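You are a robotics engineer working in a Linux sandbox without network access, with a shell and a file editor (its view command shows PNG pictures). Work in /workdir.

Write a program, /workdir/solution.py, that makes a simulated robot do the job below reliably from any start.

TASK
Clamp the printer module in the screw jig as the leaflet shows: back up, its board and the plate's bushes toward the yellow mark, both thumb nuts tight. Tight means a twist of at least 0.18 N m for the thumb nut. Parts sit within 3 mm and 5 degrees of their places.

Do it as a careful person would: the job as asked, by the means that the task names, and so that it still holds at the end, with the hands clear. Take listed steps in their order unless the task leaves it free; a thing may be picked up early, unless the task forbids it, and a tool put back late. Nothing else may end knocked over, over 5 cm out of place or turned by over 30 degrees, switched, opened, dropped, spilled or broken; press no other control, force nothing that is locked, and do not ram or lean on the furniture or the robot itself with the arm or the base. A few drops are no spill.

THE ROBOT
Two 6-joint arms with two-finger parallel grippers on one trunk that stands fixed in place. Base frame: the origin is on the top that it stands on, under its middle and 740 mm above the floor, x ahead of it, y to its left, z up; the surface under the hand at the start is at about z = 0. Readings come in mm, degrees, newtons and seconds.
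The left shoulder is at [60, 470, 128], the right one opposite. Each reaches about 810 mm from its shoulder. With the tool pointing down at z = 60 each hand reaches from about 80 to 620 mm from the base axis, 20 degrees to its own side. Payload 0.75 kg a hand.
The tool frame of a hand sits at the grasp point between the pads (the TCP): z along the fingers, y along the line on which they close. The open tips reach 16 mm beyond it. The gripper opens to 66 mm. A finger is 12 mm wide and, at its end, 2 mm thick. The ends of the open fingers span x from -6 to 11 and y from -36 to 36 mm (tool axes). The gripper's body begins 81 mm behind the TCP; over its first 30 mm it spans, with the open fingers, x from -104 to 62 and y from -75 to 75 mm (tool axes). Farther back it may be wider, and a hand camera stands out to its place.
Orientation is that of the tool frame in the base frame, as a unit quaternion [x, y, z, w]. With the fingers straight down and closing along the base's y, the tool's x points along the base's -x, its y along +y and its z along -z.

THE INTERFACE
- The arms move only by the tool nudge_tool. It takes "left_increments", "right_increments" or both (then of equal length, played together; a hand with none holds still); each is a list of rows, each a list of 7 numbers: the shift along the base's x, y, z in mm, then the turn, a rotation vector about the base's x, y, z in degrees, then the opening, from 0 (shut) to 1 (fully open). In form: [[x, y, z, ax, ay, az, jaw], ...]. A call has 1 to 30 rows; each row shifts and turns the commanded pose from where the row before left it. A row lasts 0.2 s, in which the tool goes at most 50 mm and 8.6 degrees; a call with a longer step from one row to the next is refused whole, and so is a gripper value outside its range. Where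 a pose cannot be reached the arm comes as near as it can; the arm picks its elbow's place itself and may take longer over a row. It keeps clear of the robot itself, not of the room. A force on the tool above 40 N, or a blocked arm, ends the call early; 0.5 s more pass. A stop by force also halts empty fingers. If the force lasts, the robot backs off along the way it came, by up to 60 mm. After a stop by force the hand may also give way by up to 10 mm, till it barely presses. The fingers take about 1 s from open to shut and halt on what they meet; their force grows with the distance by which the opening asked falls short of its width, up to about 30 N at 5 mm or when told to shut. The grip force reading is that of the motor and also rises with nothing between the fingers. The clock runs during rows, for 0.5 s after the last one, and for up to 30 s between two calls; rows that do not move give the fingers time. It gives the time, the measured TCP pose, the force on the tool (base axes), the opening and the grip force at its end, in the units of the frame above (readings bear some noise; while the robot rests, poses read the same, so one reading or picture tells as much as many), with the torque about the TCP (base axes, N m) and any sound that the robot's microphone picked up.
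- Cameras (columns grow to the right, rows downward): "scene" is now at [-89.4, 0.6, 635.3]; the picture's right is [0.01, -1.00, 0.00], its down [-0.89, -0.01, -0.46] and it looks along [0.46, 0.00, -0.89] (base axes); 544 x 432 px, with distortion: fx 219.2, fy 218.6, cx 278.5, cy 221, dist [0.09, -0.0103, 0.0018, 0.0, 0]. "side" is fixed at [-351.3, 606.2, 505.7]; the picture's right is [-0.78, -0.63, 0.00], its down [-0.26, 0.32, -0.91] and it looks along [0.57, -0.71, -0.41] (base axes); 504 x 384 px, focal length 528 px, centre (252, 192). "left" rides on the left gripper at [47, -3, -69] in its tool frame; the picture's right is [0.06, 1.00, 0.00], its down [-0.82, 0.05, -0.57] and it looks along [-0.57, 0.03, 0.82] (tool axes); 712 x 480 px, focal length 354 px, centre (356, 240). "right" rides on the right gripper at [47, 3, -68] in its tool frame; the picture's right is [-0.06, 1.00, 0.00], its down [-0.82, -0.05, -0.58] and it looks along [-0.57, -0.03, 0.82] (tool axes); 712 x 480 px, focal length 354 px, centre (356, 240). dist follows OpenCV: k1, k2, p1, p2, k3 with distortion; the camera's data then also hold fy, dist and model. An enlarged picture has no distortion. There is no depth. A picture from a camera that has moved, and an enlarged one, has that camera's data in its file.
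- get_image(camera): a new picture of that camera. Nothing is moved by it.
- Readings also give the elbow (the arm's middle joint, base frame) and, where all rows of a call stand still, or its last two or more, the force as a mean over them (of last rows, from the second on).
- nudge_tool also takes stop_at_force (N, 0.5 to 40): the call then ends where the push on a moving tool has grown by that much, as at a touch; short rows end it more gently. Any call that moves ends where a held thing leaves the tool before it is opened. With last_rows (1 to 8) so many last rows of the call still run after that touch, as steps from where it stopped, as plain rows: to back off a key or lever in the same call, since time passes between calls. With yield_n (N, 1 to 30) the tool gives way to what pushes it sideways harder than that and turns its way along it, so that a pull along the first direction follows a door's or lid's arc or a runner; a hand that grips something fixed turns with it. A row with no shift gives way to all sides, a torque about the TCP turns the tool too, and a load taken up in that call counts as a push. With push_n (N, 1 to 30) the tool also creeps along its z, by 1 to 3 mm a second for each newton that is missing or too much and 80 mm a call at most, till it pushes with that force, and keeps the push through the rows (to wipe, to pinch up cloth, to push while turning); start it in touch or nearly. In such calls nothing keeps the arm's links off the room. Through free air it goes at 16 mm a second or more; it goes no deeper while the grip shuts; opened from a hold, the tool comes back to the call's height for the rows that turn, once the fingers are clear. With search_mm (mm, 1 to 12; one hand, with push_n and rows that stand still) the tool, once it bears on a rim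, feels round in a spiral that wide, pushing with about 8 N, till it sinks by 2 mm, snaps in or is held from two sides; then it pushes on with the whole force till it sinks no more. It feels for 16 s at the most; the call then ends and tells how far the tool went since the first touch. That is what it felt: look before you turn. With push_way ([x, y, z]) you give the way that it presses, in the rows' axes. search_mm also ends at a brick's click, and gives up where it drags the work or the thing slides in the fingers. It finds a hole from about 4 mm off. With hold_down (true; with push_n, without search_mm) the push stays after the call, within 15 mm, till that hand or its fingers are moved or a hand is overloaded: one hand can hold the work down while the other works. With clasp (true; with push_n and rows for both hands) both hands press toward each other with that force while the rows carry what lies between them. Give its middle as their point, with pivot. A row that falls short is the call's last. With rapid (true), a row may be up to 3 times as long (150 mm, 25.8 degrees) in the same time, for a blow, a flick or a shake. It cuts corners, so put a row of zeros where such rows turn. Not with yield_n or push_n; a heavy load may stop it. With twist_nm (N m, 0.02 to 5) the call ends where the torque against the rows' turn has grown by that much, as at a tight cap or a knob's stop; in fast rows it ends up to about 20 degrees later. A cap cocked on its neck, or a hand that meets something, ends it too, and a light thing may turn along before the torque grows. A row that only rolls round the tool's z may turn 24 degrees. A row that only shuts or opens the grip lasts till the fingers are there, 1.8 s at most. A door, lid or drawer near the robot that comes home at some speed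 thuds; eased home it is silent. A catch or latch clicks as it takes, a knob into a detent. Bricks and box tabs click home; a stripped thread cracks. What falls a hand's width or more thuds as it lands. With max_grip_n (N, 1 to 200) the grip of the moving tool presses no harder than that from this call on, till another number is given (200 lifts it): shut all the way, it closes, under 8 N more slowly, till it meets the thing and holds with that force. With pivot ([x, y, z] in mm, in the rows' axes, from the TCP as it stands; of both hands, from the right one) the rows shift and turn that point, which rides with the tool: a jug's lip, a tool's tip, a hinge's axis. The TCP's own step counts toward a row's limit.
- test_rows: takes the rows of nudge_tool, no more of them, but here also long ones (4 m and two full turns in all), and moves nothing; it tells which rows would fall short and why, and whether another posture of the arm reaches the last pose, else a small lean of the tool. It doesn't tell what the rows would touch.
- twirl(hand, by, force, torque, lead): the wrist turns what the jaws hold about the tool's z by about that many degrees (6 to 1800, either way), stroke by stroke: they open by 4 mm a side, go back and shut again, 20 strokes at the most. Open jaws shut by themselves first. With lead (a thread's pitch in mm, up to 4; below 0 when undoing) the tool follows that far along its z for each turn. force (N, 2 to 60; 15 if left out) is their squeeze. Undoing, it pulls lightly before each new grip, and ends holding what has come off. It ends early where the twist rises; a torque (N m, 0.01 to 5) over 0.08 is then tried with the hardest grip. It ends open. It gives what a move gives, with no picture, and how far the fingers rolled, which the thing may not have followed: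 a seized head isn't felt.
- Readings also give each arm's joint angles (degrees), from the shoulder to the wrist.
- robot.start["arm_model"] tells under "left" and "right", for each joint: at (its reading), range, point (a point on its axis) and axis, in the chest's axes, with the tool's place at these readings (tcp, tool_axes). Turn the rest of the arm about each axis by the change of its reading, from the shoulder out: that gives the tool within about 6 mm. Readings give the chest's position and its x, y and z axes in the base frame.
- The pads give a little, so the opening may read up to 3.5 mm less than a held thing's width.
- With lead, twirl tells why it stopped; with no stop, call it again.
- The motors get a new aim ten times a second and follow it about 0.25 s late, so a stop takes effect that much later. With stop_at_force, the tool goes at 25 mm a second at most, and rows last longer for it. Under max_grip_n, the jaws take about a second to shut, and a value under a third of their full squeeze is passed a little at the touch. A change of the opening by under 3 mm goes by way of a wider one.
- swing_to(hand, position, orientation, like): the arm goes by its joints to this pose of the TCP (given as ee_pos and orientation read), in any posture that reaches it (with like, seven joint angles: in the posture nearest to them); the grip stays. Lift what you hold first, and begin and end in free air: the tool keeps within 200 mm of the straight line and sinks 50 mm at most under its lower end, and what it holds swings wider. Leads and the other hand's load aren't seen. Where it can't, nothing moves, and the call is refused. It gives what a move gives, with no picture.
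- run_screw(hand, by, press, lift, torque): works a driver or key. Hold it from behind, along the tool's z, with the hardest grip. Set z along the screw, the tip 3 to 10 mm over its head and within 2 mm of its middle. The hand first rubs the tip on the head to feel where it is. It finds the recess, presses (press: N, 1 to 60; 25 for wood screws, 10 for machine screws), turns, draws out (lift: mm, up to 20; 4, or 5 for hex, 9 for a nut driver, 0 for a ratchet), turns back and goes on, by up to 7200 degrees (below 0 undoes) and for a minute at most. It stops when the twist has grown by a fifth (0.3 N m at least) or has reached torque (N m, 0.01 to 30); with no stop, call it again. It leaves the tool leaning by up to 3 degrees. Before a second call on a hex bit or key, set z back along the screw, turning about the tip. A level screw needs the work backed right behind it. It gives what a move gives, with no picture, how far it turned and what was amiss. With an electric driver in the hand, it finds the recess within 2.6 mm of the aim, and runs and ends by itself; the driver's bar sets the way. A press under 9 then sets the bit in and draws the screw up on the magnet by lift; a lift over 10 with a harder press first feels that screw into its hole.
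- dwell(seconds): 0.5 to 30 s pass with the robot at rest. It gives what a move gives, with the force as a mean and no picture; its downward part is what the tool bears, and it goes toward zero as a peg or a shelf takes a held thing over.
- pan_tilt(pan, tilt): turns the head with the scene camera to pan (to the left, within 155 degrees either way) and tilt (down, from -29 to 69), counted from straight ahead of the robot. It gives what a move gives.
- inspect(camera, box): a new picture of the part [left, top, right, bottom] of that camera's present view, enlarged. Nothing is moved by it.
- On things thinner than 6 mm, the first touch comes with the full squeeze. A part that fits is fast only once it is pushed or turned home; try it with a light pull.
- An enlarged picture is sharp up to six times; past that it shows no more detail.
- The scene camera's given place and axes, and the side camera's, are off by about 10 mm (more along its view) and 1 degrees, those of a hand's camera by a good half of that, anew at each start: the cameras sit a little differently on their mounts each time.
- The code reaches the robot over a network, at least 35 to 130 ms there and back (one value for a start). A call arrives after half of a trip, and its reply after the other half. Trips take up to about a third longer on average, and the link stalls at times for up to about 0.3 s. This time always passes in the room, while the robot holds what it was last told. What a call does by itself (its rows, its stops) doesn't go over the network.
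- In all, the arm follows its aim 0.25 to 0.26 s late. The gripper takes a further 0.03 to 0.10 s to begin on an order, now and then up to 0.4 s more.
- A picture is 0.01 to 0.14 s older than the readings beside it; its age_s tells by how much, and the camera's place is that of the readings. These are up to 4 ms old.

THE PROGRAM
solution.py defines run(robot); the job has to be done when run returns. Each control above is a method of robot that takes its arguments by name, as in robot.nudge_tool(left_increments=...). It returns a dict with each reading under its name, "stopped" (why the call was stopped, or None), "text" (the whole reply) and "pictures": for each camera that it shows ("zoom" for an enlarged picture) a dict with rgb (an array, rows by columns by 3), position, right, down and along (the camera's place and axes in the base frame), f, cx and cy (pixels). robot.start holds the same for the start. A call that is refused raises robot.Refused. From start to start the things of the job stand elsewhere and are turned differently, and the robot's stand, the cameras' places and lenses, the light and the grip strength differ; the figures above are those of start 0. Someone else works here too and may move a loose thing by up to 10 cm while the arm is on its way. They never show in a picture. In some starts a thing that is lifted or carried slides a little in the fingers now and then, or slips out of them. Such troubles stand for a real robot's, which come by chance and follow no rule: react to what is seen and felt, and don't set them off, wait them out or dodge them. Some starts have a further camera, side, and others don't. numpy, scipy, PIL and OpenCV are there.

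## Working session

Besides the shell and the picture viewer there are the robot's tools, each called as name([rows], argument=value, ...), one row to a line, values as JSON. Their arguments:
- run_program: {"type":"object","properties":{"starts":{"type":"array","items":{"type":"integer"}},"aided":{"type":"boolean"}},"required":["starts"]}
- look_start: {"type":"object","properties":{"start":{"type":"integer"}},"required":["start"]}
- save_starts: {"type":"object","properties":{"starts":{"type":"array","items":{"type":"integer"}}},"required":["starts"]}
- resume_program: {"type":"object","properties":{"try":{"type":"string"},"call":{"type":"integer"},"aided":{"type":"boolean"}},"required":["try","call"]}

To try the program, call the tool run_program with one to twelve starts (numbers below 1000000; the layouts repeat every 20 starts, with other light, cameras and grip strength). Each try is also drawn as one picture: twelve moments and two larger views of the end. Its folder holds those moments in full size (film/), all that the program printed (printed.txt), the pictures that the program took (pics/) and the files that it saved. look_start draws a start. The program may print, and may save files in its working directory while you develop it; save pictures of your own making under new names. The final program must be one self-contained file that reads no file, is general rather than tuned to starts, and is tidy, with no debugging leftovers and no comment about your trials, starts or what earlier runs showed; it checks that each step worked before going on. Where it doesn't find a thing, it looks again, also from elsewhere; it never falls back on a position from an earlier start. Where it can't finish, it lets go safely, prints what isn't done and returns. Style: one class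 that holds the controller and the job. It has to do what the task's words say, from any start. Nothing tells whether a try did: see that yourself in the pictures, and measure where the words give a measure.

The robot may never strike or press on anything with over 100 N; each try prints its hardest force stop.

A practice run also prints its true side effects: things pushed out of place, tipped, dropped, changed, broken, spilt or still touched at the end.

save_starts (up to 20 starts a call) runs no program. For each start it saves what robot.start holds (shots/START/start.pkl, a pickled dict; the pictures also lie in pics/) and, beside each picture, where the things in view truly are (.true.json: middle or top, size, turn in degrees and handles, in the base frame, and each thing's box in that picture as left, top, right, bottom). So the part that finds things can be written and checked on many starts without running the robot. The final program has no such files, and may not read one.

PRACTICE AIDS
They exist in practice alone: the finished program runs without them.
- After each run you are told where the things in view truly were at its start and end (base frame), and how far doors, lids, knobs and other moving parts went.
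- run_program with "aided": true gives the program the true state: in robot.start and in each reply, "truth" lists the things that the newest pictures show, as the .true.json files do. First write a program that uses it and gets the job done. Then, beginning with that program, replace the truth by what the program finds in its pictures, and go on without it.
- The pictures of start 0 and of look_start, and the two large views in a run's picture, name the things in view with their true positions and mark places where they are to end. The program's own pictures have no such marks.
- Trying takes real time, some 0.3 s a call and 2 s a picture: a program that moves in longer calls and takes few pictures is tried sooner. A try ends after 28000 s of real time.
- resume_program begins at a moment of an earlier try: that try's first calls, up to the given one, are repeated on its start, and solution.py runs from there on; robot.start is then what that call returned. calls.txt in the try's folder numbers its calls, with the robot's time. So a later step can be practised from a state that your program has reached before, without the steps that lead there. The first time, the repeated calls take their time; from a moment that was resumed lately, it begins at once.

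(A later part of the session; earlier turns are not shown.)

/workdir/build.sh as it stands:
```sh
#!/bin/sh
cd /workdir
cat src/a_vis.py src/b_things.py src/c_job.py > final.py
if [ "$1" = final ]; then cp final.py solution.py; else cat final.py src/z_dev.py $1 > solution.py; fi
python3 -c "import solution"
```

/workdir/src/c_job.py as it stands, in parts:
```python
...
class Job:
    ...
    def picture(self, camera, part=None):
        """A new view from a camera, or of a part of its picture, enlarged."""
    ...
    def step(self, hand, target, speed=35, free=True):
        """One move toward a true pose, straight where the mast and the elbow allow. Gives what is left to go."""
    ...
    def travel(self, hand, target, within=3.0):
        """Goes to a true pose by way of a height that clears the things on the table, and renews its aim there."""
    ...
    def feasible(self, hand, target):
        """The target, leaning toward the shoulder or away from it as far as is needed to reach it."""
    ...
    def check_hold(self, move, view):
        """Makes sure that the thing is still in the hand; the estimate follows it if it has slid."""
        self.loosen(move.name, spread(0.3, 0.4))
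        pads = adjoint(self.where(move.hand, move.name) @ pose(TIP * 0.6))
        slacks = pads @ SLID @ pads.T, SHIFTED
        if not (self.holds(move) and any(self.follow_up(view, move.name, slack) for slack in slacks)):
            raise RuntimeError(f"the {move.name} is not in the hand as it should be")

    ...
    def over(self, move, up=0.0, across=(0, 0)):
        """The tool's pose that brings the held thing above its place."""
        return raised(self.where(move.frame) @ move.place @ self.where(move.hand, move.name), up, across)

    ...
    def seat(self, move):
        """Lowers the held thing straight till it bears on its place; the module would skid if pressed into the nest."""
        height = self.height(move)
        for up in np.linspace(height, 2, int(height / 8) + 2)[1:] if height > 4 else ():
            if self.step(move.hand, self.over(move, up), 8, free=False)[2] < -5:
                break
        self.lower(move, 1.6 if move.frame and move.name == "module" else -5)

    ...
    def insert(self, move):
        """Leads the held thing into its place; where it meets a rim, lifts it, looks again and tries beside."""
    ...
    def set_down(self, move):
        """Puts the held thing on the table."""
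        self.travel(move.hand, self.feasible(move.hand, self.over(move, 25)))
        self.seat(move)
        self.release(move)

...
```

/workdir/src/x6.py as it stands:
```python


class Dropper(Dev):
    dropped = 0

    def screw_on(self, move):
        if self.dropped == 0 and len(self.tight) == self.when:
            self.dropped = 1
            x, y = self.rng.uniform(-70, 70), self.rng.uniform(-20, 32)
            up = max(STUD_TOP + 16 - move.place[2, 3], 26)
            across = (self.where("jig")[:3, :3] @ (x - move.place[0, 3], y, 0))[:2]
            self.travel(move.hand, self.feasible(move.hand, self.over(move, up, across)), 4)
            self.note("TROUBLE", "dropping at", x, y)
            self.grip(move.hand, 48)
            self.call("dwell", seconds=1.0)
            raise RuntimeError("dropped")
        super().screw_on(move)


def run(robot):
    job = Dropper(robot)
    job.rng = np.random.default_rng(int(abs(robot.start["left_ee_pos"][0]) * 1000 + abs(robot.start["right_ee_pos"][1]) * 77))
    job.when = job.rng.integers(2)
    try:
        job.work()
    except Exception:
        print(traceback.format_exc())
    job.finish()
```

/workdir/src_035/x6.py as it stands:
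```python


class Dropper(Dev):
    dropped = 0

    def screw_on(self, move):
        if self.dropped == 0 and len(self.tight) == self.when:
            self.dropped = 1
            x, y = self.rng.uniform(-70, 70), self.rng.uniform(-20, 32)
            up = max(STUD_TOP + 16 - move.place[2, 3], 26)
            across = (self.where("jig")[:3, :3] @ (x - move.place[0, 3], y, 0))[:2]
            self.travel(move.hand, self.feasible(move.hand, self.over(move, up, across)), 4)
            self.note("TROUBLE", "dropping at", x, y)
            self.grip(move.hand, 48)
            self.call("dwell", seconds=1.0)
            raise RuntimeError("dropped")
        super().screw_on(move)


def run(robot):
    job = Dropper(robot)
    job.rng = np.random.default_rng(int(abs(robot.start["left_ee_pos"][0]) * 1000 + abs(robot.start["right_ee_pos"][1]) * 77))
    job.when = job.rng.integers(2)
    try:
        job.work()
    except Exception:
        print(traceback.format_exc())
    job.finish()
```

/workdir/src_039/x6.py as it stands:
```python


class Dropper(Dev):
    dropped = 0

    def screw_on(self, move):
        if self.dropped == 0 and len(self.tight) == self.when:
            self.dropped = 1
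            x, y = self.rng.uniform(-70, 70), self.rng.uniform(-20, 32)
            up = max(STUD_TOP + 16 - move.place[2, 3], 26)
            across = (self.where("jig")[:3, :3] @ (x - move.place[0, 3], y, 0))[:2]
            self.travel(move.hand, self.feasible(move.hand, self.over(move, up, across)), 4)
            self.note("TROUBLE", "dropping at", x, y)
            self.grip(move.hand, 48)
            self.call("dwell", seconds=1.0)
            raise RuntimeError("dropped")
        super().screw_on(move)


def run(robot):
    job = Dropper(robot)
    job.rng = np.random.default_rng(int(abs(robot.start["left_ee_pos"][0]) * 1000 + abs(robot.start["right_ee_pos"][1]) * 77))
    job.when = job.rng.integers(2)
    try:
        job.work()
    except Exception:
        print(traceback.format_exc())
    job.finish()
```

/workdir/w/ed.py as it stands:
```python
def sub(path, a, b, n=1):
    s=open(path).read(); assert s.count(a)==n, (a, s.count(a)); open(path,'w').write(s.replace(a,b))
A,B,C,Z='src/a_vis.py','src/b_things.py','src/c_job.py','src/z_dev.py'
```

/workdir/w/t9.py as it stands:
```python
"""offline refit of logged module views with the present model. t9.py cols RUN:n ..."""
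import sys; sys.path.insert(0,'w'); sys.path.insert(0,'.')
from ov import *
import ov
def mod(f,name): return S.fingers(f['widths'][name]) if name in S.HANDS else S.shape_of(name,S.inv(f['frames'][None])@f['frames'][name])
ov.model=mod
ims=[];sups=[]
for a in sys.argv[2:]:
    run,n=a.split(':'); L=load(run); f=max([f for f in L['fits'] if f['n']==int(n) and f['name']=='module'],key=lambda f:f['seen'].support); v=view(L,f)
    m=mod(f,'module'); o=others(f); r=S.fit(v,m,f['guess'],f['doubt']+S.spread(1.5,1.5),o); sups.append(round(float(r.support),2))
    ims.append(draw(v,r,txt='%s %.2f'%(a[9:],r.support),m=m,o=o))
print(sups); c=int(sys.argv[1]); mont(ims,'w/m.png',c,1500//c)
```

```bash
cd /workdir; grep -E "RIGHT|TROUBLE|FIND module|STOPPED" runs/044_start13/notes.txt | cut -c1-200; echo; grep -B7 -A3 "cannot reach" runs/044_start13/notes.txt | cut -c1-200; echo; grep -B12 -A4 STOPPED runs/044_start1/notes.txt | cut -c1-200; echo;  grep -B4 -A2 STOPPED runs/044_start5/notes.txt | cut -c1-200
```

```text
[9|10] FIND module True [346.35 161.21   0.  ] up [-0.  0.  1.] tilt 0 16 [(0.91, 9), (0.9, 9), (0.89, 9)] 7.8s true [('module', [351.0, 171.0, 16.0], 117.0, 180)]
[65|90] FIND module True [290.86 248.34  36.  ] up [ 1.  0. -0.] tilt 90 147 [(0.68, 59), (0.66, 60), (0.65, 65)] 157.1s true [('module', [293.0, 237.0, 36.0], 51.0, 90)]
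[101|181] FIND module True [314.08 124.78  32.2 ] up [-0. -0. -1.] tilt 180 16 [(0.98, 101), (0.97, 101), (0.93, 101)] 5.5s true [('module', [317.0, 132.0, 16.0], -1.0, 0)]
[101|181] RIGHT module 0.26 left [ 102.   -120.     38.83] -0.14 17s
[138|256] FIND module True [  72.94 -157.85   32.2 ] up [ 0.  0. -1.] tilt 180 16 [(0.88, 138), (0.87, 138), (0.87, 138)] 5.2s true [('module', [75.0, -153.0, 16.0], 47.0, 0)]
[138|256] RIGHT module 0.58 right [222.   159.    38.83] -0.14 17s
[179|340] FIND module True [265.35 186.58  32.2 ] up [-0.  0. -1.] tilt 180 16 [(0.96, 179), (0.94, 179), (0.93, 179)] 5.0s true [('module', [269.0, 187.0, 16.0], -135.0, 0)]
[179|340] RIGHT module 0.12 left [ 102.   -117.     38.83] -0.14 14s
[216|412] FIND module True [  76.55 -154.6    32.2 ] up [ 0. -0. -1.] tilt 180 16 [(0.9, 216), (0.9, 216), (0.89, 216)] 4.3s true [('module', [78.0, -150.0, 16.0], 52.0, 0)]
[216|412] RIGHT module 0.74 right [102.   129.    38.83] -0.14 17s
[226|452] TROUBLE the right hand cannot reach where it has to go
[237|470] FIND module True [  76.64 -154.43   32.2 ] up [-0. -0. -1.] tilt 180 16 [(0.89, 237), (0.88, 237), (0.87, 237)] 4.1s true [('module', [78.0, -150.0, 16.0], 52.0, 0)]
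[237|470] RIGHT module 0.8 right [102.   129.    38.83] -0.14 18s
[274|551] FIND module True [129.36 128.04  36.  ] up [ 1. -0.  0.] tilt 90 8 [(0.88, 274), (0.87, 274), (0.86, 274)] 3.1s true [('module', [119.0, 141.0, 36.0], -77.0, 90)]
[274|551] RIGHT module 0.16 left [ 102.   -117.      4.58] 0.99 16s
[314|630] FIND module True [ 103.43 -118.01    0.  ] up [-0. -0.  1.] tilt 0 16 [(0.92, 314), (0.91, 314), (0.26, 314)] 3.2s true [('module', [104.0, -114.0, 16.0], -135.0, 180)]

[222|447]   see module r sup 0.74 n 131 sur 1.16 [-0.86  0.79 -2.05  0.43 -0.68 -0.07] 
[222|447]   see+ module r sup 0.73 n 127 sur 0.62 [-0.82  0.86 -2.51  0.76 -0.63  0.04] 
[223|449]     step r 38.2 left [-0.36 -0.42 -1.28 -0.07 -0.07  0.24] lag [-0.09  0.22  0.27 -0.72 -0.29  0.59] F [-2.8, -0.1, 4.7]
[224|449]   see module r sup 0.61 n 135 sur 1.65 [-0.8   0.13 -2.14 -0.22 -0.01  0.1 ] 
[224|449]   see+ module r sup 0.8 n 166 sur 1.29 [ 0.11 -0.27 -5.06  1.26 -2.28  1.2 ] 
[225|451]     step r 2.4 left [ 1.68 -1.42 -0.62 -0.38 -0.3  -0.11] lag [ 0.12  0.12 -0.66 -0.11  0.41 -0.14] F [3.4, -7.1, 2.6]
[226|452]     step r 2.3 left [-0.06  0.68  0.65 -0.   -0.07  0.37] lag [-0.27 -0.01  0.15  0.08  0.09 -0.5 ] F [0.4, 0.7, 2.8]
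[226|452] TROUBLE the right hand cannot reach where it has to go
[228|454] grip right 66 -> 66.0 0.1
[229|456]     step r 20.0 left [ 0.93 -0.73 -0.12  0.14 -0.28  0.32] lag [-0.17 -1.67 -0.34 -0.58  0.12  0.13] F [-1.3, 1.0, -8.1]
[230|458]     step r 46.4 left [ 0.19  0.09 -0.76 -0.25 -0.16 -0.13] lag [-0.13 -1.36 -0.75  0.    0.4  -0.02] F [0.7, 1.1, -8.4]

[151|270] RIGHT module 0.25 left [102.   -99.     4.58] 0.99 15s
[153|290]     step l 204.3 left [-0.61 -1.38  1.33 -0.31  0.33  0.22] lag [ 0.18 -0.13  0.02  0.54 -0.19  0.13] F [1.2, 0.1, 4.4]
[154|290]   see module l sup 0.89 n 171 sur 1.81 [ 0.44 -4.88 -6.78 -0.    0.16  0.39] 
[154|290]   see+ module l sup 0.83 n 162 sur 1.22 [ 1.02 -4.47 -6.69  0.8  -0.47  1.1 ] 
[155|292]     step l 70.3 left [ 0.7  -1.62 -0.34  0.04  0.13  0.04] lag [ 0.3   0.21 -0.33  0.27 -0.22  0.2 ] F [2.1, 0.9, 4.2]
[156|292]   see module l sup 0.83 n 225 sur 1.18 [-0.19 -0.83  0.34  0.32 -0.49  0.39] 
[156|292]   see+ module l sup 0.83 n 226 sur 0.32 [ 0.06 -0.54  0.52  1.1  -0.89  0.76] 
[157|293]     step l 40.3 left [-0.24 -0.86  0.24 -0.2   0.14 -0.38] lag [ 0.29  0.25 -0.39  0.29  0.07 -0.19] F [1.6, -0.2, 4.1]
[158|293]   see module l sup 0.74 n 284 sur 1.51 [-0.89 -0.33  0.6   0.5  -0.51  0.12] 
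[158|293]   see+ module l sup 0.75 n 289 sur 0.31 [-0.77 -0.22  0.64  0.91 -0.66  0.23] 
[159|295]     step l 4.5 left [ 0.16 -0.99  1.23 -0.32 -0.09  0.03] lag [ 0.27 -0.02 -0.71  0.48 -0.12 -0.17] F [-4.7, 5.7, 2.4]
[160|296]     step l 1.6 left [-0.78  0.62 -0.72  0.08  0.2  -0.01] lag [ 0.24 -1.98 -0.57  0.33 -0.08 -0.11] F [3.2, -0.9, -6.7]
[161|298] STOPPED stopped in row 6 (left hand): the force on the tool passed its limit at 44 N (the readings are from after the stop); the commanded pose is now the measured one
[161|298] TROUBLE the left arm was stopped
[163|300] grip left 66 -> 66.1 0.1
[164|302]     step l 20.0 left [ -5.03   4.77 -12.32   1.74   1.76   0.24] lag [ 0.18 -0.66  0.37 -0.18 -0.    0.34] F [1.1, -2.2, -6.9]
[165|303]     step l 21.6 left [ -3.1    2.63 -11.41   1.64   1.7    0.27] lag [ 0.25 -0.62 -0.01 -0.18  0.13  0.55] F [0.2, -0.8, -6.3]

[115|230] grip left 0 -> 58.3 32.9
[116|232]     step l 25.0 left [-0.78  0.89 -0.14  0.38  0.21  0.04] lag [ 0.01 -2.   -0.81  0.09  0.56  0.35] F [-0.4, 1.1, -7.8]
[117|232]   see module l sup 0.83 n 216 sur 1.16 [ 0.23 -0.36  0.34  1.84 -0.    0.16] 
[117|232]   see+ module l sup 0.82 n 217 sur 0.87 [ 0.23 -0.33  0.36  1.99 -0.    0.15] 
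[118|235] STOPPED stopped in row 6 (left hand): the held thing left the tool; the commanded pose is now the measured one
[118|235] TROUBLE the left arm was stopped
[120|238] grip left 66 -> 65.8 0.1
```

```bash
cd /workdir; sed -n '/^\[101|181\] RIGHT/,/^\[138/p' runs/044_start13/notes.txt | cut -c1-190; grep -E "grip (left|right) 0" runs/044_start*/notes.txt | cut -d: -f2 | cut -c1-50 | tr '\n' ';'; python3 w/t9.py 3 044_start1:158 044_start13:114 044_start13:151
```

```text
[101|181] RIGHT module 0.26 left [ 102.   -120.     38.83] -0.14 17s
[104|209]     step l 266.7 left [ 0.06  0.16  0.21  0.01 -0.16  0.13] lag [ 0.2  -0.04  0.04 -0.42 -0.1   0.01] F [0.4, -1.9, 4.0]
[105|209]   see module l sup 0.96 n 152 sur 0.72 [ 1.82  1.42 -0.42  0.2   0.22  0.07] 
[106|211]     step l 65.5 left [ 0.5  -0.82 -0.63  0.07 -0.13 -0.23] lag [-0.12  0.12 -0.   -0.57 -0.33  0.29] F [-0.7, -1.3, 5.2]
[107|211]   see module l sup 0.93 n 215 sur 0.48 [-0.09  0.04 -0.23  0.29 -0.03  0.19] 
[108|213]     step l 40.8 left [-0.34 -0.65 -0.08  0.   -0.09 -0.37] lag [-0.04 -0.    0.12 -0.66 -0.43  0.26] F [-0.5, -1.7, 5.2]
[109|213]   see module l sup 0.93 n 204 sur 0.42 [-0.24  0.04  0.13  0.12 -0.07 -0.15] 
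[110|214]     step l 5.1 left [-0.05 -1.26  1.1  -0.04 -0.1  -0.15] lag [ 0.   -0.01 -0.07 -0.52 -0.22  0.13] F [-1.0, -0.7, 5.1]
[111|215]     step l 1.7 left [-0.35  0.08  0.67 -0.11  0.01  0.06] lag [ 0.19 -0.16 -0.69 -0.45  0.25 -0.09] F [-1.5, 5.6, 1.0]
[112|217]     step l 24.3 left [0.18 0.76 0.26 0.02 0.06 0.02] lag [-0.15 -0.13 -0.62 -0.43 -0.31  0.09] F [-4.1, 7.4, 3.1]
[114|220] grip left 0 -> 55.2 33.0
[115|222]     step l 25.0 left [-0.39 -1.21  0.72  0.11 -0.03 -0.72] lag [-0.02 -2.18 -0.69  0.12 -0.02 -0.72] F [1.0, -0.2, -8.5]
[116|222]   see module l sup 0.81 n 181 sur 1.45 [-0.83  0.57  1.37  0.67  0.66  1.4 ] 
[116|222]   see+ module l sup 0.83 n 195 sur 1.24 [-0.76  1.03  1.51  2.84  0.97  1.31] 
[117|224]     step l 20.0 left [ 0.12 -0.31  0.47  0.29 -0.06 -0.17] lag [ 0.03 -2.04 -0.9   0.21  0.36 -0.63] F [1.2, -0.5, -7.9]
[118|225]     step l 40.9 left [ 2.13  1.49  0.25  0.05 -0.5   0.06] lag [-0.13 -2.14 -0.5  -0.53  0.08  0.02] F [-0.2, -0.5, -7.8]
[120|231]     step l 341.8 left [-0.34 -0.57  2.66 -0.26  0.29  0.19] lag [ 0.11 -2.94  0.04  0.51 -0.29 -0.2 ] F [7.1, -18.3, -2.6]
[121|232]     step l 36.4 left [ 0.6  -0.65  4.41 -0.48  0.22  0.33] lag [ 0.   -0.46  0.24  0.73 -0.43 -0.29] F [1.1, -1.5, 4.0]
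[122|234]     step l 4.5 left [ 0.01  0.47  2.66 -0.15  0.15  0.05] lag [-0.15 -3.17  0.3   0.62 -0.25 -0.32] F [5.2, -16.7, -3.8]
[123|235]     step l 6.8 left [ 0.77 -0.16  3.49 -0.4  -0.06 -0.04] lag [-0.19 -0.5   0.22  0.62 -0.29 -0.48] F [-1.0, 1.1, 3.2]
[124|236]     step l 3.4 left [ 0.97  0.46 -0.35 -0.15 -0.39 -0.11] lag [-0.12 -0.28  0.38  0.32 -0.55 -0.58] F [0.2, -1.9, 8.6]
[125|238]     step l 7.2 left [ 1.22  2.05 -7.15  0.59 -0.96 -0.47] lag [-0.05  0.28  0.25 -0.56 -0.5  -0.41] F [1.3, -1.7, 10.8]
[126|239]     dip  [0.39 0.   0.   0.  ] -> [ 9.04 -0.78  1.22  0.59  1.25 -0.35] 0.81 [-2.4, 10.4, 9.1]
[127|240]     dip  [0.39 0.   0.   0.  ] -> [ 9.   -1.62  1.91  0.72  1.41 -0.65] 0.93 [-1.6, 8.5, 12.4]
[128|242]     dip  [0.39 0.   0.   0.  ] -> [ 8.93 -2.25  3.11  0.75  1.59 -0.89] 1.01 [-2.6, 11.7, 11.8]
[130|244] grip left 66 -> 66.0 0.0
[131|246]     step l 20.0 left [-1.27 -0.65 -0.21 -0.16  0.31 -0.14] lag [ 0.01 -2.8  -0.79  0.07  0.25 -0.07] F [0.2, -3.2, -6.5]
[132|247]     step l 34.8 left [-1.07  0.29  0.96  0.02  0.26 -0.09] lag [ 0.03 -2.95 -0.75 -0.05  0.42  0.14] F [-0.3, -0.6, -7.8]
[134|254]     step l 577.0 left [ 0.31 -1.16 -0.37 -0.24  0.28 -0.12] lag [-0.14  0.19 -0.96  0.06  0.41 -0.  ] F [-7.6, 1.9, -5.8]
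[138|256] FIND module True [  72.94 -157.85   32.2 ] up [ 0.  0. -1.] tilt 180 16 [(0.88, 138), (0.87, 138), (0.87, 138)] 5.2s true [('module', [75.0, -153.0, 16.0], 47.0, 0)]
[32|45] grip left 0 -> 58.4 29.7;[71|113] grip right 0 -> 55.3 30.1;[109|191] grip left 0 -> 58.3 29.0;[145|260] grip right 0 -> 55.9 29.9;[35|50] grip left 0 -> 58.1 25.0;[73|118] grip left 0 -> 55.4 24.6;[127|235] grip right 0 -> 58.6 24.4;[182|337] grip left 0 -> 59.3 24.7;[49|80] grip left 0 -> 58.5 29.9;[95|156] grip right 0 -> 55.7 29.9;[133|227] grip left 0 -> 57.8 29.6;[172|303] grip right 0 -> 58.2 29.8;[34|51] grip left 0 -> 59.5 33.0;[76|145] grip left 0 -> 56.0 32.5;[114|220] grip left 0 -> 55.2 33.0;[152|298] grip right 0 -> 58.0 33.1;[190|371] grip left 0 -> 58.1 33.0;[250|515] grip right 0 -> 55.6 32.9;[286|589] grip left 0 -> 58.9 32.8;[32|47] grip left 0 -> 57.7 33.7;[71|118] grip right 0 -> 55.1 32.4;[109|200] grip left 0 -> 58.0 33.3;[144|266] grip left 0 -> 57.8 32.5;[36|49] grip left 0 -> 58.8 32.8;[75|122] grip right 0 -> 55.6 32.2;[111|196] grip right 0 -> 58.7 32.7;[149|267] grip left 0 -> 59.2 32.6;[32|46] grip left 0 -> 59.1 32.7;[76|154] grip right 0 -> 55.4 32.8;[115|230] grip left 0 -> 58.3 32.9;[157|324] grip left 0 -> 58.5 33.3;[201|431] grip right 0 -> 59.6 32.6;[34|51] grip left 0 -> 59.4 33.5;[84|168] grip right 0 -> 55.5 32.8;[124|247] grip left 0 -> 58.8 31.6;[162|320] grip right 0 -> 59.0 33.2;Traceback (most recent call last):
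  File "/workdir/w/t9.py", line 9, in <module>
    run,n=a.split(':'); L=load(run); f=max([f for f in L['fits'] if f['n']==int(n) and f['name']=='module'],key=lambda f:f['seen'].support); v=view(L,f)
                                       ~~~^^^^^^^^^^^^^^^^^^^^^^^^^^^^^^^^^^^^^^^^^^^^^^^^^^^^^^^^^^^^^^^^^^^^^^^^^^^^^^^^^^^^^^^^^^^^^^^^^
ValueError: max() iterable argument is empty
```

```bash
cd /workdir; python3 w/t9.py 3 044_start1:158 044_start13:116 044_start1:180;  sed -n '/^\[161|298\] TROUBLE/,$p' runs/044_start1/notes.txt | cut -c1-190 | sed -n 4,28p
```

```text
[165|303]     step l 21.6 left [ -3.1    2.63 -11.41   1.64   1.7    0.27] lag [ 0.25 -0.62 -0.01 -0.18  0.13  0.55] F [0.2, -0.8, -6.3]
[167|307]     step l 266.1 left [ 0.1  -0.9  -1.36  0.23  0.23 -0.34] lag [ 0.04 -1.57 -0.66 -0.19  0.26 -0.14] F [0.8, -1.7, -6.4]
[171|308] FIND module True [199.25 144.6   37.2 ] up [-1.  0. -0.] tilt 90 8 [(0.91, 171), (0.88, 171), (0.84, 171)] 5.3s true [('module', [218.0, 157.0, 36.0], 74.0, 90)]
[171|308] RIGHT module 0.18 left [102.   -99.     4.58] 0.99 13s
[173|327]     step l 201.1 left [-1.26  0.53  0.25 -0.16  0.15  0.18] lag [ 0.11 -0.28  0.21  0.42 -0.19  0.02] F [0.7, 0.8, 4.6]
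[174|327]   see module l sup 0.87 n 152 sur 0.98 [ 2.42  1.62 -1.73  0.23 -0.11  0.31] 
[174|327]   see+ module l sup 0.89 n 159 sur 0.73 [ 3.21  1.68 -2.07  0.19 -0.32  0.41] 
[175|329]     step l 69.2 left [ 0.16  0.84 -0.57 -0.06  0.34 -0.25] lag [-0.09  0.2  -0.13  0.32  0.27 -0.44] F [0.8, 0.7, 5.4]
[176|329]   see module l sup 0.86 n 227 sur 1.03 [ 0.34 -1.17  0.74  0.06 -0.24  0.03] 
[176|329]   see+ module l sup 0.85 n 229 sur 0.36 [ 0.54 -1.17  0.81  0.12 -0.47  0.02] 
[177|331]     step l 40.7 left [-0.79  0.38  0.5  -0.12 -0.04  0.06] lag [ 0.06 -0.23  0.19  0.44 -0.11 -0.34] F [1.4, 0.8, 4.4]
[178|331]   see module l sup 0.72 n 279 sur 1.01 [-0.58 -0.41  0.11  0.4  -0.34 -0.02] 
[178|331]   see+ module l sup 0.73 n 280 sur 0.19 [-0.54 -0.39  0.14  0.51 -0.43 -0.02] 
[179|333]     step l 4.3 left [-0.5  -0.46  0.23  0.05 -0.01 -0.17] lag [ 0.21 -0.09 -0.06  0.25 -0.01 -0.14] F [2.4, -0.3, 4.5]
[180|335]     step l 25.3 left [ 0.   -0.9  -1.17  0.37  0.22  0.23] lag [ 0.33  0.17 -0.18  0.2  -0.2   0.38] F [2.6, 0.2, 5.8]
[182|337] grip left 0 -> 59.3 24.7
[183|339]     step l 25.0 left [ 0.44 -1.02  0.38 -0.13  0.2   0.6 ] lag [-0.05 -1.84 -0.53  0.34 -0.    0.22] F [-0.8, -1.0, -8.5]
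[184|339]   see module l sup 0.68 n 251 sur 0.67 [-0.29 -0.33  0.95  0.19 -0.18 -0.06] 
[184|339]   see+ module l sup 0.67 n 252 sur 0.41 [-0.29 -0.32  0.95  0.2  -0.18 -0.05] 
[185|341]     step l 20.0 left [-0.29  0.78  0.63  0.16 -0.14 -0.07] lag [-0.02 -2.07 -0.56 -0.32  0.18  0.38] F [1.2, -1.4, -7.1]
[186|343]     step l 24.4 left [ 0.29 -0.58 -0.61 -0.08  0.35 -0.04] lag [-0.11 -1.55 -0.73  0.1   0.36  0.04] F [-0.2, -1.1, -8.1]
[189|353]     step l 279.8 left [ 1.03 -3.38  2.78 -0.47  0.35  0.21] lag [-0.02 -2.27 -0.88  0.32  0.08 -0.14] F [5.5, -17.9, -1.3]
[190|354]     step l 54.5 left [ 0.33  0.43  1.13 -0.52 -0.1   0.1 ] lag [-0.19 -0.54  0.55  0.66 -0.64 -0.8 ] F [1.2, -1.6, 4.1]
[191|356]     step l 7.3 left [-0.4  -0.68  1.68 -0.31 -0.01 -0.11] lag [-0.17 -0.37 -0.02  0.55 -0.21 -0.56] F [0.1, -3.3, 3.7]
[192|357]     step l 5.7 left [-1.05 -0.06  0.89 -0.16  0.08 -0.34] lag [-0.13 -0.27 -0.06  0.57  0.02 -0.67] F [0.2, -1.9, 3.2]Traceback (most recent call last):
  File "/workdir/w/t9.py", line 9, in <module>
    run,n=a.split(':'); L=load(run); f=max([f for f in L['fits'] if f['n']==int(n) and f['name']=='module'],key=lambda f:f['seen'].support); v=view(L,f)
                                       ~~~^^^^^^^^^^^^^^^^^^^^^^^^^^^^^^^^^^^^^^^^^^^^^^^^^^^^^^^^^^^^^^^^^^^^^^^^^^^^^^^^^^^^^^^^^^^^^^^^^
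ValueError: max() iterable argument is empty
```

View /workdir/runs/044_start1/v158.jpg

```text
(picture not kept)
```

```bash
cd /workdir; python3 - <<'E'
import sys; sys.path.insert(0,'w')
from ed import *
sub(C,'''        """Puts the held thing on the table."""
        self.travel(move.hand, self.feasible(move.hand, self.over(move, 25)))
''','''        """Puts the held thing on the table, after a look at whether it has slid."""
        self.travel(move.hand, self.feasible(move.hand, self.over(move, 25)))
        with suppress(RuntimeError):
            self.check_hold(move, self.picture(move.hand))
''')
sub(C,'''            if self.step(move.hand, self.over(move, up), 8, free=False)[2] < -5:
''','''            target = self.over(move, up) if move.frame else self.feasible(move.hand, self.over(move, up))
            if self.step(move.hand, target, 8, free=False)[2] < -5:
''')
E
./build.sh src/x6.py
```

```text
(no output)
```

run_program(starts=[20,21,22,23,24,25,26,27,28,29], aided=true)

```text
start 20: the program ran to its end; ended at 910 s after 599 calls; force stops 0; side effects: jig nut0 on the floor; picture: runs/045_start20/film.png
truly, at the start (base frame, mm): module nest middle [175.0, 164.0, 11.0], turned -137.0 degrees; bare printer module middle [300.0, 241.0, 16.0], turned 87.0 degrees; guide plate middle [329.0, -197.0, 11.0], turned -39.0 degrees; thumb nut middle [115.0, -110.0, 8.0], turned 167.0 degrees; thumb nut middle [367.0, -41.0, 8.0], turned 12.0 degrees; screw jig leaflet middle [531.0, 17.0, 133.0], turned -91.0 degrees; solder reel middle [465.0, -410.0, 15.0], turned 130.0 degrees; pink display cloth middle [544.0, 438.0, 20.0]
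truly, at the end (base frame, mm): module nest middle [265.0, 10.0, 23.0], turned -90.0 degrees; bare printer module middle [267.0, 11.0, 33.0], turned 91.0 degrees; guide plate middle [272.0, 10.0, 60.0], turned -90.0 degrees; thumb nut middle [-1111.0, 1119.0, -726.0], turned 43.0 degrees; thumb nut middle [265.0, -48.0, 63.0], turned 94.0 degrees; solder reel middle [465.0, -410.0, 15.0], turned 130.0 degrees; top case middle [265.0, 500.0, 16.0], turned -88.0 degrees; solder reel middle [495.0, -500.0, 15.0], turned 90.0 degrees; pink display cloth middle [544.0, 438.0, 20.0]; solder reel middle [575.0, -440.0, 15.0], turned 170.0 degrees; printer cover middle [415.0, 610.0, 18.0], turned -86.0 degrees; display middle [315.0, 625.0, 5.0], turned -93.0 degrees; keypad middle [220.0, 625.0, 7.0], turned -85.0 degrees; screw jig leaflet middle [532.0, 17.0, 133.0], turned -91.0 degrees
Not done: the nut 2 is not in the jig
troubles ['dropping at -8.63 9.36', 'dropped', 'the nut 2 is not in the hand as it should be', 'the left arm was stopped', 'the left arm was stopped', 'the nut 2 is not to be seen', 'the nut 2 is not to be seen', 'the nut 2 is not to be seen', 'the nut 2 is not to be seen', 'the nut 2 is not to be seen', 'the nut 2 is not to be seen', 'the nut 2 is not to be seen', 'the nut 2 is not to be seen']

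start 21: the program ran to its end; ended at 547 s after 377 calls; force stops 0; side effects: none; picture: runs/045_start21/film.png
truly, at the start (base frame, mm): module nest middle [388.0, 226.0, 11.0], turned 57.0 degrees; bare printer module middle [431.0, 55.0, 16.0], turned 58.0 degrees; guide plate middle [379.0, -269.0, 11.0], turned -32.0 degrees; thumb nut middle [201.0, -122.0, 8.0], turned -144.0 degrees; thumb nut middle [405.0, -81.0, 8.0], turned -44.0 degrees; screw jig leaflet middle [607.0, -62.0, 133.0], turned -92.0 degrees; top case middle [315.0, 400.0, 16.0], turned -88.0 degrees; pink display cloth middle [594.0, 338.0, 20.0]
truly, at the end (base frame, mm): module nest middle [315.0, -90.0, 23.0], turned -90.0 degrees; bare printer module middle [317.0, -89.0, 33.0], turned 90.0 degrees; guide plate middle [323.0, -89.0, 60.0], turned -90.0 degrees; thumb nut middle [315.0, -32.0, 63.0], turned -95.0 degrees; thumb nut middle [315.0, -148.0, 63.0], turned 79.0 degrees; top case middle [315.0, 400.0, 16.0], turned -88.0 degrees; display middle [365.0, 525.0, 5.0], turned -93.0 degrees; keypad middle [270.0, 525.0, 7.0], turned -85.0 degrees; printer cover middle [465.0, 510.0, 18.0], turned -86.0 degrees; solder reel middle [515.0, -510.0, 15.0], turned 130.0 degrees; pink display cloth middle [594.0, 338.0, 20.0]; bottom case middle [345.0, 660.0, 25.0], turned -90.0 degrees; solder reel middle [545.0, -600.0, 15.0], turned 90.0 degrees; solder reel middle [625.0, -540.0, 15.0], turned 170.0 degrees; terminal leaflet middle [639.0, 660.0, 133.0], turned -90.0 degrees; screw jig leaflet middle [607.0, -62.0, 133.0], turned -92.0 degrees
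The module is clamped and both nuts are tight.
troubles ['the right arm was stopped']

start 22: the program ran to its end; ended at 736 s after 467 calls; force stops 0; side effects: none; picture: runs/045_start22/film.png
truly, at the start (base frame, mm): module nest middle [55.0, 202.0, 11.0], turned 148.0 degrees; bare printer module middle [323.0, 233.0, 16.0], turned 100.0 degrees; guide plate middle [327.0, -245.0, 11.0], turned 131.0 degrees; thumb nut middle [193.0, -153.0, 8.0], turned 117.0 degrees; thumb nut middle [321.0, -146.0, 8.0], turned -91.0 degrees; screw jig leaflet middle [580.0, -19.0, 133.0], turned -91.0 degrees; solder reel middle [465.0, -410.0, 15.0], turned 130.0 degrees; pink display cloth middle [544.0, 438.0, 20.0]; top case middle [265.0, 500.0, 16.0], turned -88.0 degrees; solder reel middle [575.0, -440.0, 15.0], turned 170.0 degrees
truly, at the end (base frame, mm): module nest middle [265.0, 10.0, 23.0], turned -90.0 degrees; bare printer module middle [268.0, 11.0, 33.0], turned 90.0 degrees; guide plate middle [272.0, 10.0, 60.0], turned -90.0 degrees; thumb nut middle [265.0, 68.0, 63.0], turned 31.0 degrees; thumb nut middle [265.0, -48.0, 63.0], turned 20.0 degrees; solder reel middle [465.0, -410.0, 15.0], turned 130.0 degrees; top case middle [265.0, 500.0, 16.0], turned -88.0 degrees; pink display cloth middle [544.0, 438.0, 20.0]; solder reel middle [495.0, -500.0, 15.0], turned 90.0 degrees; printer cover middle [415.0, 610.0, 18.0], turned -86.0 degrees; solder reel middle [575.0, -440.0, 15.0], turned 170.0 degrees; display middle [315.0, 625.0, 5.0], turned -93.0 degrees; keypad middle [220.0, 625.0, 7.0], turned -85.0 degrees
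The module is clamped and both nuts are tight.
troubles ['dropping at 43.49 31.41', 'dropped', 'the right arm was stopped']

start 23: the program ran to its end; ended at 780 s after 515 calls; force stops 0; side effects: none; picture: runs/045_start23/film.png
truly, at the start (base frame, mm): module nest middle [124.0, 164.0, 11.0], turned 31.0 degrees; bare printer module middle [308.0, 234.0, 16.0], turned 98.0 degrees; guide plate middle [371.0, -293.0, 11.0], turned -91.0 degrees; thumb nut middle [367.0, -37.0, 8.0], turned 35.0 degrees; thumb nut middle [302.0, -234.0, 8.0], turned -59.0 degrees; screw jig leaflet middle [547.0, 16.0, 133.0], turned -94.0 degrees; solder reel middle [465.0, -410.0, 15.0], turned 130.0 degrees; top case middle [265.0, 500.0, 16.0], turned -88.0 degrees; pink display cloth middle [544.0, 438.0, 20.0]; solder reel middle [575.0, -440.0, 15.0], turned 170.0 degrees
truly, at the end (base frame, mm): module nest middle [265.0, 11.0, 23.0], turned 90.0 degrees; bare printer module middle [268.0, 11.0, 33.0], turned 90.0 degrees; guide plate middle [273.0, 11.0, 60.0], turned -90.0 degrees; thumb nut middle [406.0, 559.0, 14.0], turned -103.0 degrees; thumb nut middle [265.0, -48.0, 63.0], turned 59.0 degrees; top case middle [265.0, 500.0, 16.0], turned -88.0 degrees; solder reel middle [465.0, -410.0, 15.0], turned 130.0 degrees; pink display cloth middle [544.0, 438.0, 20.0]; solder reel middle [495.0, -500.0, 15.0], turned 90.0 degrees; printer cover middle [411.0, 618.0, 18.0], turned -88.0 degrees; solder reel middle [575.0, -440.0, 15.0], turned 170.0 degrees; display middle [315.0, 625.0, 5.0], turned -93.0 degrees; keypad middle [220.0, 625.0, 7.0], turned -85.0 degrees; screw jig leaflet middle [547.0, 16.0, 133.0], turned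 -94.0 degrees
Not done: the nut 2 is not in the jig
troubles ['the plate is not in the hand as it should be', 'the right arm was stopped', 'dropping at -63.59 -3.51', 'dropped', 'the fingers do not get round the nut 2', 'the fingers do not get round the nut 2', 'the fingers do not get round the nut 2', 'the fingers do not get round the nut 2', 'the fingers do not get round the nut 2', 'the fingers do not get round the nut 2', 'the fingers do not get round the nut 2', 'the fingers do not get round the nut 2', 'the fingers do not get round the nut 2']

start 24: the program ran to its end; ended at 600 s after 413 calls; force stops 0; side effects: none; picture: runs/045_start24/film.png
truly, at the start (base frame, mm): module nest middle [246.0, 227.0, 11.0], turned 58.0 degrees; bare printer module middle [436.0, 130.0, 16.0], turned 85.0 degrees; guide plate middle [184.0, -243.0, 11.0], turned 66.0 degrees; thumb nut middle [430.0, -131.0, 8.0], turned 49.0 degrees; thumb nut middle [354.0, -232.0, 8.0], turned -166.0 degrees; screw jig leaflet middle [608.0, -111.0, 133.0], turned -90.0 degrees; solder reel middle [515.0, -510.0, 15.0], turned 130.0 degrees; top case middle [315.0, 400.0, 16.0], turned -88.0 degrees; solder reel middle [625.0, -540.0, 15.0], turned 170.0 degrees; solder reel middle [545.0, -600.0, 15.0], turned 90.0 degrees; pink display cloth middle [594.0, 338.0, 20.0]
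truly, at the end (base frame, mm): module nest middle [315.0, -90.0, 23.0], turned -90.0 degrees; bare printer module middle [317.0, -90.0, 33.0], turned 90.0 degrees; guide plate middle [322.0, -90.0, 60.0], turned -90.0 degrees; thumb nut middle [315.0, -148.0, 63.0], turned 114.0 degrees; thumb nut middle [315.0, -32.0, 63.0], turned -58.0 degrees; top case middle [315.0, 400.0, 16.0], turned -88.0 degrees; display middle [365.0, 525.0, 5.0], turned -93.0 degrees; keypad middle [270.0, 525.0, 7.0], turned -85.0 degrees; printer cover middle [465.0, 510.0, 18.0], turned -86.0 degrees; solder reel middle [515.0, -510.0, 15.0], turned 130.0 degrees; pink display cloth middle [594.0, 338.0, 20.0]; bottom case middle [345.0, 660.0, 25.0], turned -90.0 degrees; solder reel middle [545.0, -600.0, 15.0], turned 90.0 degrees; screw jig leaflet middle [608.0, -111.0, 133.0], turned -90.0 degrees; solder reel middle [625.0, -540.0, 15.0], turned 170.0 degrees; terminal leaflet middle [639.0, 660.0, 133.0], turned -90.0 degrees
The module is clamped and both nuts are tight.
troubles ['the right arm was stopped']

start 25: the program ran to its end; ended at 571 s after 374 calls; force stops 0; side effects: none; picture: runs/045_start25/film.png
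truly, at the start (base frame, mm): module nest middle [224.0, 147.0, 11.0], turned 37.0 degrees; bare printer module middle [437.0, 139.0, 16.0], turned 76.0 degrees; guide plate middle [419.0, -169.0, 11.0], turned 114.0 degrees; thumb nut middle [444.0, 44.0, 8.0], turned -86.0 degrees; thumb nut middle [322.0, -151.0, 8.0], turned -79.0 degrees; screw jig leaflet middle [617.0, 38.0, 133.0], turned -92.0 degrees; solder reel middle [515.0, -410.0, 15.0], turned 130.0 degrees; top case middle [315.0, 500.0, 16.0], turned -88.0 degrees; pink display cloth middle [594.0, 438.0, 20.0]
truly, at the end (base frame, mm): module nest middle [315.0, 10.0, 23.0], turned 90.0 degrees; bare printer module middle [318.0, 11.0, 33.0], turned 90.0 degrees; guide plate middle [322.0, 10.0, 60.0], turned -90.0 degrees; thumb nut middle [315.0, 68.0, 63.0], turned 79.0 degrees; thumb nut middle [315.0, -48.0, 63.0], turned 1.0 degrees; top case middle [315.0, 500.0, 16.0], turned -88.0 degrees; solder reel middle [515.0, -410.0, 15.0], turned 130.0 degrees; solder reel middle [545.0, -500.0, 15.0], turned 90.0 degrees; pink display cloth middle [594.0, 438.0, 20.0]; display middle [365.0, 625.0, 5.0], turned -93.0 degrees; printer cover middle [465.0, 610.0, 18.0], turned -86.0 degrees; keypad middle [270.0, 625.0, 7.0], turned -85.0 degrees; solder reel middle [625.0, -440.0, 15.0], turned 170.0 degrees; bottom case middle [345.0, 760.0, 25.0], turned -90.0 degrees
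The module is clamped and both nuts are tight.
troubles ['dropping at -29.3 -10.64', 'dropped']

start 26: the program ran to its end; ended at 811 s after 462 calls; force stops 0; side effects: none; picture: runs/045_start26/film.png
truly, at the start (base frame, mm): module nest middle [110.0, 156.0, 11.0], turned 87.0 degrees; bare printer module middle [334.0, 184.0, 16.0], turned 62.0 degrees; guide plate middle [183.0, -161.0, 11.0], turned 161.0 degrees; thumb nut middle [186.0, 127.0, 8.0], turned 52.0 degrees; thumb nut middle [395.0, -172.0, 8.0], turned -177.0 degrees; screw jig leaflet middle [566.0, -49.0, 133.0], turned -90.0 degrees; top case middle [265.0, 450.0, 16.0], turned -88.0 degrees; pink display cloth middle [544.0, 388.0, 20.0]
truly, at the end (base frame, mm): module nest middle [265.0, -40.0, 23.0], turned 90.0 degrees; bare printer module middle [268.0, -40.0, 33.0], turned 90.0 degrees; guide plate middle [273.0, -39.0, 60.0], turned -90.0 degrees; thumb nut middle [259.0, -12.0, 71.0], turned -102.0 degrees; thumb nut middle [265.0, -98.0, 63.0], turned -96.0 degrees; top case middle [265.0, 450.0, 16.0], turned -88.0 degrees; solder reel middle [465.0, -460.0, 15.0], turned 130.0 degrees; pink display cloth middle [544.0, 388.0, 20.0]; printer cover middle [415.0, 560.0, 18.0], turned -86.0 degrees; display middle [315.0, 575.0, 5.0], turned -93.0 degrees; solder reel middle [495.0, -550.0, 15.0], turned 90.0 degrees; keypad middle [220.0, 575.0, 7.0], turned -85.0 degrees; solder reel middle [575.0, -490.0, 15.0], turned 170.0 degrees; bottom case middle [295.0, 710.0, 25.0], turned -90.0 degrees; screw jig leaflet middle [566.0, -49.0, 133.0], turned -90.0 degrees; terminal leaflet middle [588.0, 710.0, 133.0], turned -90.0 degrees
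Not done: the nut 1 is not in the jig
troubles ['dropping at -50.69 -0.74', 'dropped', 'the nut 1 is not where it was', 'the nut 1 is not where it was', 'the nut 1 is not where it was', 'the nut 1 is not where it was', 'the nut 1 is not where it was', 'the nut 1 is not where it was', 'the nut 1 is not where it was', 'the nut 1 is not where it was', 'the nut 1 is not where it was', 'the nut 1 is not where it was', 'the nut 1 is not where it was']

start 27: the program ran to its end; ended at 931 s after 588 calls; force stops 0; side effects: none; picture: runs/045_start27/film.png
truly, at the start (base frame, mm): module nest middle [205.0, 192.0, 11.0], turned 66.0 degrees; bare printer module middle [333.0, 180.0, 16.0], turned 82.0 degrees; guide plate middle [160.0, -92.0, 11.0], turned -120.0 degrees; thumb nut middle [458.0, -15.0, 8.0], turned 27.0 degrees; thumb nut middle [349.0, -183.0, 8.0], turned -155.0 degrees; screw jig leaflet middle [599.0, 18.0, 133.0], turned -88.0 degrees; solder reel middle [515.0, -410.0, 15.0], turned 130.0 degrees; top case middle [315.0, 500.0, 16.0], turned -88.0 degrees
truly, at the end (base frame, mm): module nest middle [315.0, 10.0, 23.0], turned 90.0 degrees; bare printer module middle [317.0, 11.0, 33.0], turned 90.0 degrees; guide plate middle [323.0, 10.0, 60.0], turned -90.0 degrees; thumb nut middle [315.0, -48.0, 63.0], turned 80.0 degrees; thumb nut middle [315.0, 68.0, 63.0], turned 57.0 degrees; top case middle [315.0, 500.0, 16.0], turned -88.0 degrees; solder reel middle [515.0, -410.0, 15.0], turned 130.0 degrees; solder reel middle [545.0, -500.0, 15.0], turned 90.0 degrees; pink display cloth middle [594.0, 438.0, 20.0]; display middle [365.0, 625.0, 5.0], turned -93.0 degrees; printer cover middle [465.0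, 610.0, 18.0], turned -86.0 degrees; keypad middle [270.0, 625.0, 7.0], turned -85.0 degrees; solder reel middle [625.0, -440.0, 15.0], turned 170.0 degrees; bottom case middle [345.0, 760.0, 25.0], turned -90.0 degrees
The module is clamped and both nuts are tight.
troubles ['dropping at -0.79 12.32', 'dropped', 'the nut 1 is not in the hand as it should be', 'the right arm was stopped', 'the left hand cannot reach where it has to go']

start 28: the program ran to its end; ended at 647 s after 427 calls; force stops 0; side effects: none; picture: runs/045_start28/film.png
truly, at the start (base frame, mm): module nest middle [130.0, -9.0, 11.0], turned 98.0 degrees; bare printer module middle [408.0, 163.0, 16.0], turned 89.0 degrees; guide plate middle [281.0, -322.0, 11.0], turned -164.0 degrees; thumb nut middle [431.0, -148.0, 8.0], turned -57.0 degrees; thumb nut middle [220.0, -102.0, 8.0], turned -79.0 degrees; screw jig leaflet middle [624.0, -40.0, 133.0], turned -90.0 degrees; solder reel middle [515.0, -460.0, 15.0], turned 130.0 degrees
truly, at the end (base frame, mm): module nest middle [316.0, -40.0, 23.0], turned 90.0 degrees; bare printer module middle [318.0, -40.0, 33.0], turned 90.0 degrees; guide plate middle [322.0, -40.0, 60.0], turned -90.0 degrees; thumb nut middle [315.0, -98.0, 63.0], turned 15.0 degrees; thumb nut middle [315.0, 18.0, 63.0], turned 7.0 degrees; top case middle [315.0, 450.0, 16.0], turned -88.0 degrees; solder reel middle [515.0, -460.0, 15.0], turned 130.0 degrees; display middle [365.0, 575.0, 5.0], turned -93.0 degrees; keypad middle [270.0, 575.0, 7.0], turned -85.0 degrees; printer cover middle [465.0, 560.0, 18.0], turned -86.0 degrees; pink display cloth middle [594.0, 388.0, 20.0]; solder reel middle [545.0, -550.0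, 15.0], turned 90.0 degrees; solder reel middle [625.0, -490.0, 15.0], turned 170.0 degrees; bottom case middle [345.0, 710.0, 25.0], turned -90.0 degrees
The module is clamped and both nuts are tight.
troubles ['dropping at -53.52 -18.04', 'dropped']

start 29: the program ran to its end; ended at 945 s after 589 calls; force stops 0; side effects: none; picture: runs/045_start29/film.png
truly, at the start (base frame, mm): module nest middle [444.0, 35.0, 11.0], turned -79.0 degrees; bare printer module middle [347.0, 223.0, 16.0], turned 87.0 degrees; guide plate middle [282.0, -340.0, 11.0], turned 82.0 degrees; thumb nut middle [357.0, 134.0, 8.0], turned -85.0 degrees; thumb nut middle [180.0, -36.0, 8.0], turned 87.0 degrees; screw jig leaflet middle [630.0, 28.0, 133.0], turned -91.0 degrees; solder reel middle [515.0, -410.0, 15.0], turned 130.0 degrees
truly, at the end (base frame, mm): module nest middle [315.0, 10.0, 23.0], turned -90.0 degrees; bare printer module middle [319.0, 9.0, 33.0], turned 90.0 degrees; guide plate middle [322.0, 10.0, 60.0], turned -90.0 degrees; thumb nut middle [315.0, 68.0, 63.0], turned -117.0 degrees; thumb nut middle [315.0, -48.0, 63.0], turned 128.0 degrees; top case middle [315.0, 500.0, 16.0], turned -88.0 degrees; solder reel middle [515.0, -410.0, 15.0], turned 130.0 degrees; solder reel middle [545.0, -500.0, 15.0], turned 90.0 degrees; display middle [365.0, 625.0, 5.0], turned -93.0 degrees; keypad middle [270.0, 625.0, 7.0], turned -85.0 degrees; pink display cloth middle [594.0, 438.0, 20.0]; printer cover middle [465.0, 610.0, 18.0], turned -86.0 degrees; solder reel middle [625.0, -440.0, 15.0], turned 170.0 degrees; bottom case middle [345.0, 760.0, 25.0], turned -90.0 degrees
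Not done: the plate is not to be seen in its place
troubles ['dropping at 7.48 -16.39', 'dropped', 'the nut 1 is not in the hand as it should be', 'the right hand cannot reach where it has to go', 'the right hand cannot reach where it has to go', 'the nut 1 is not in the hand as it should be', 'the right arm was stopped']
```

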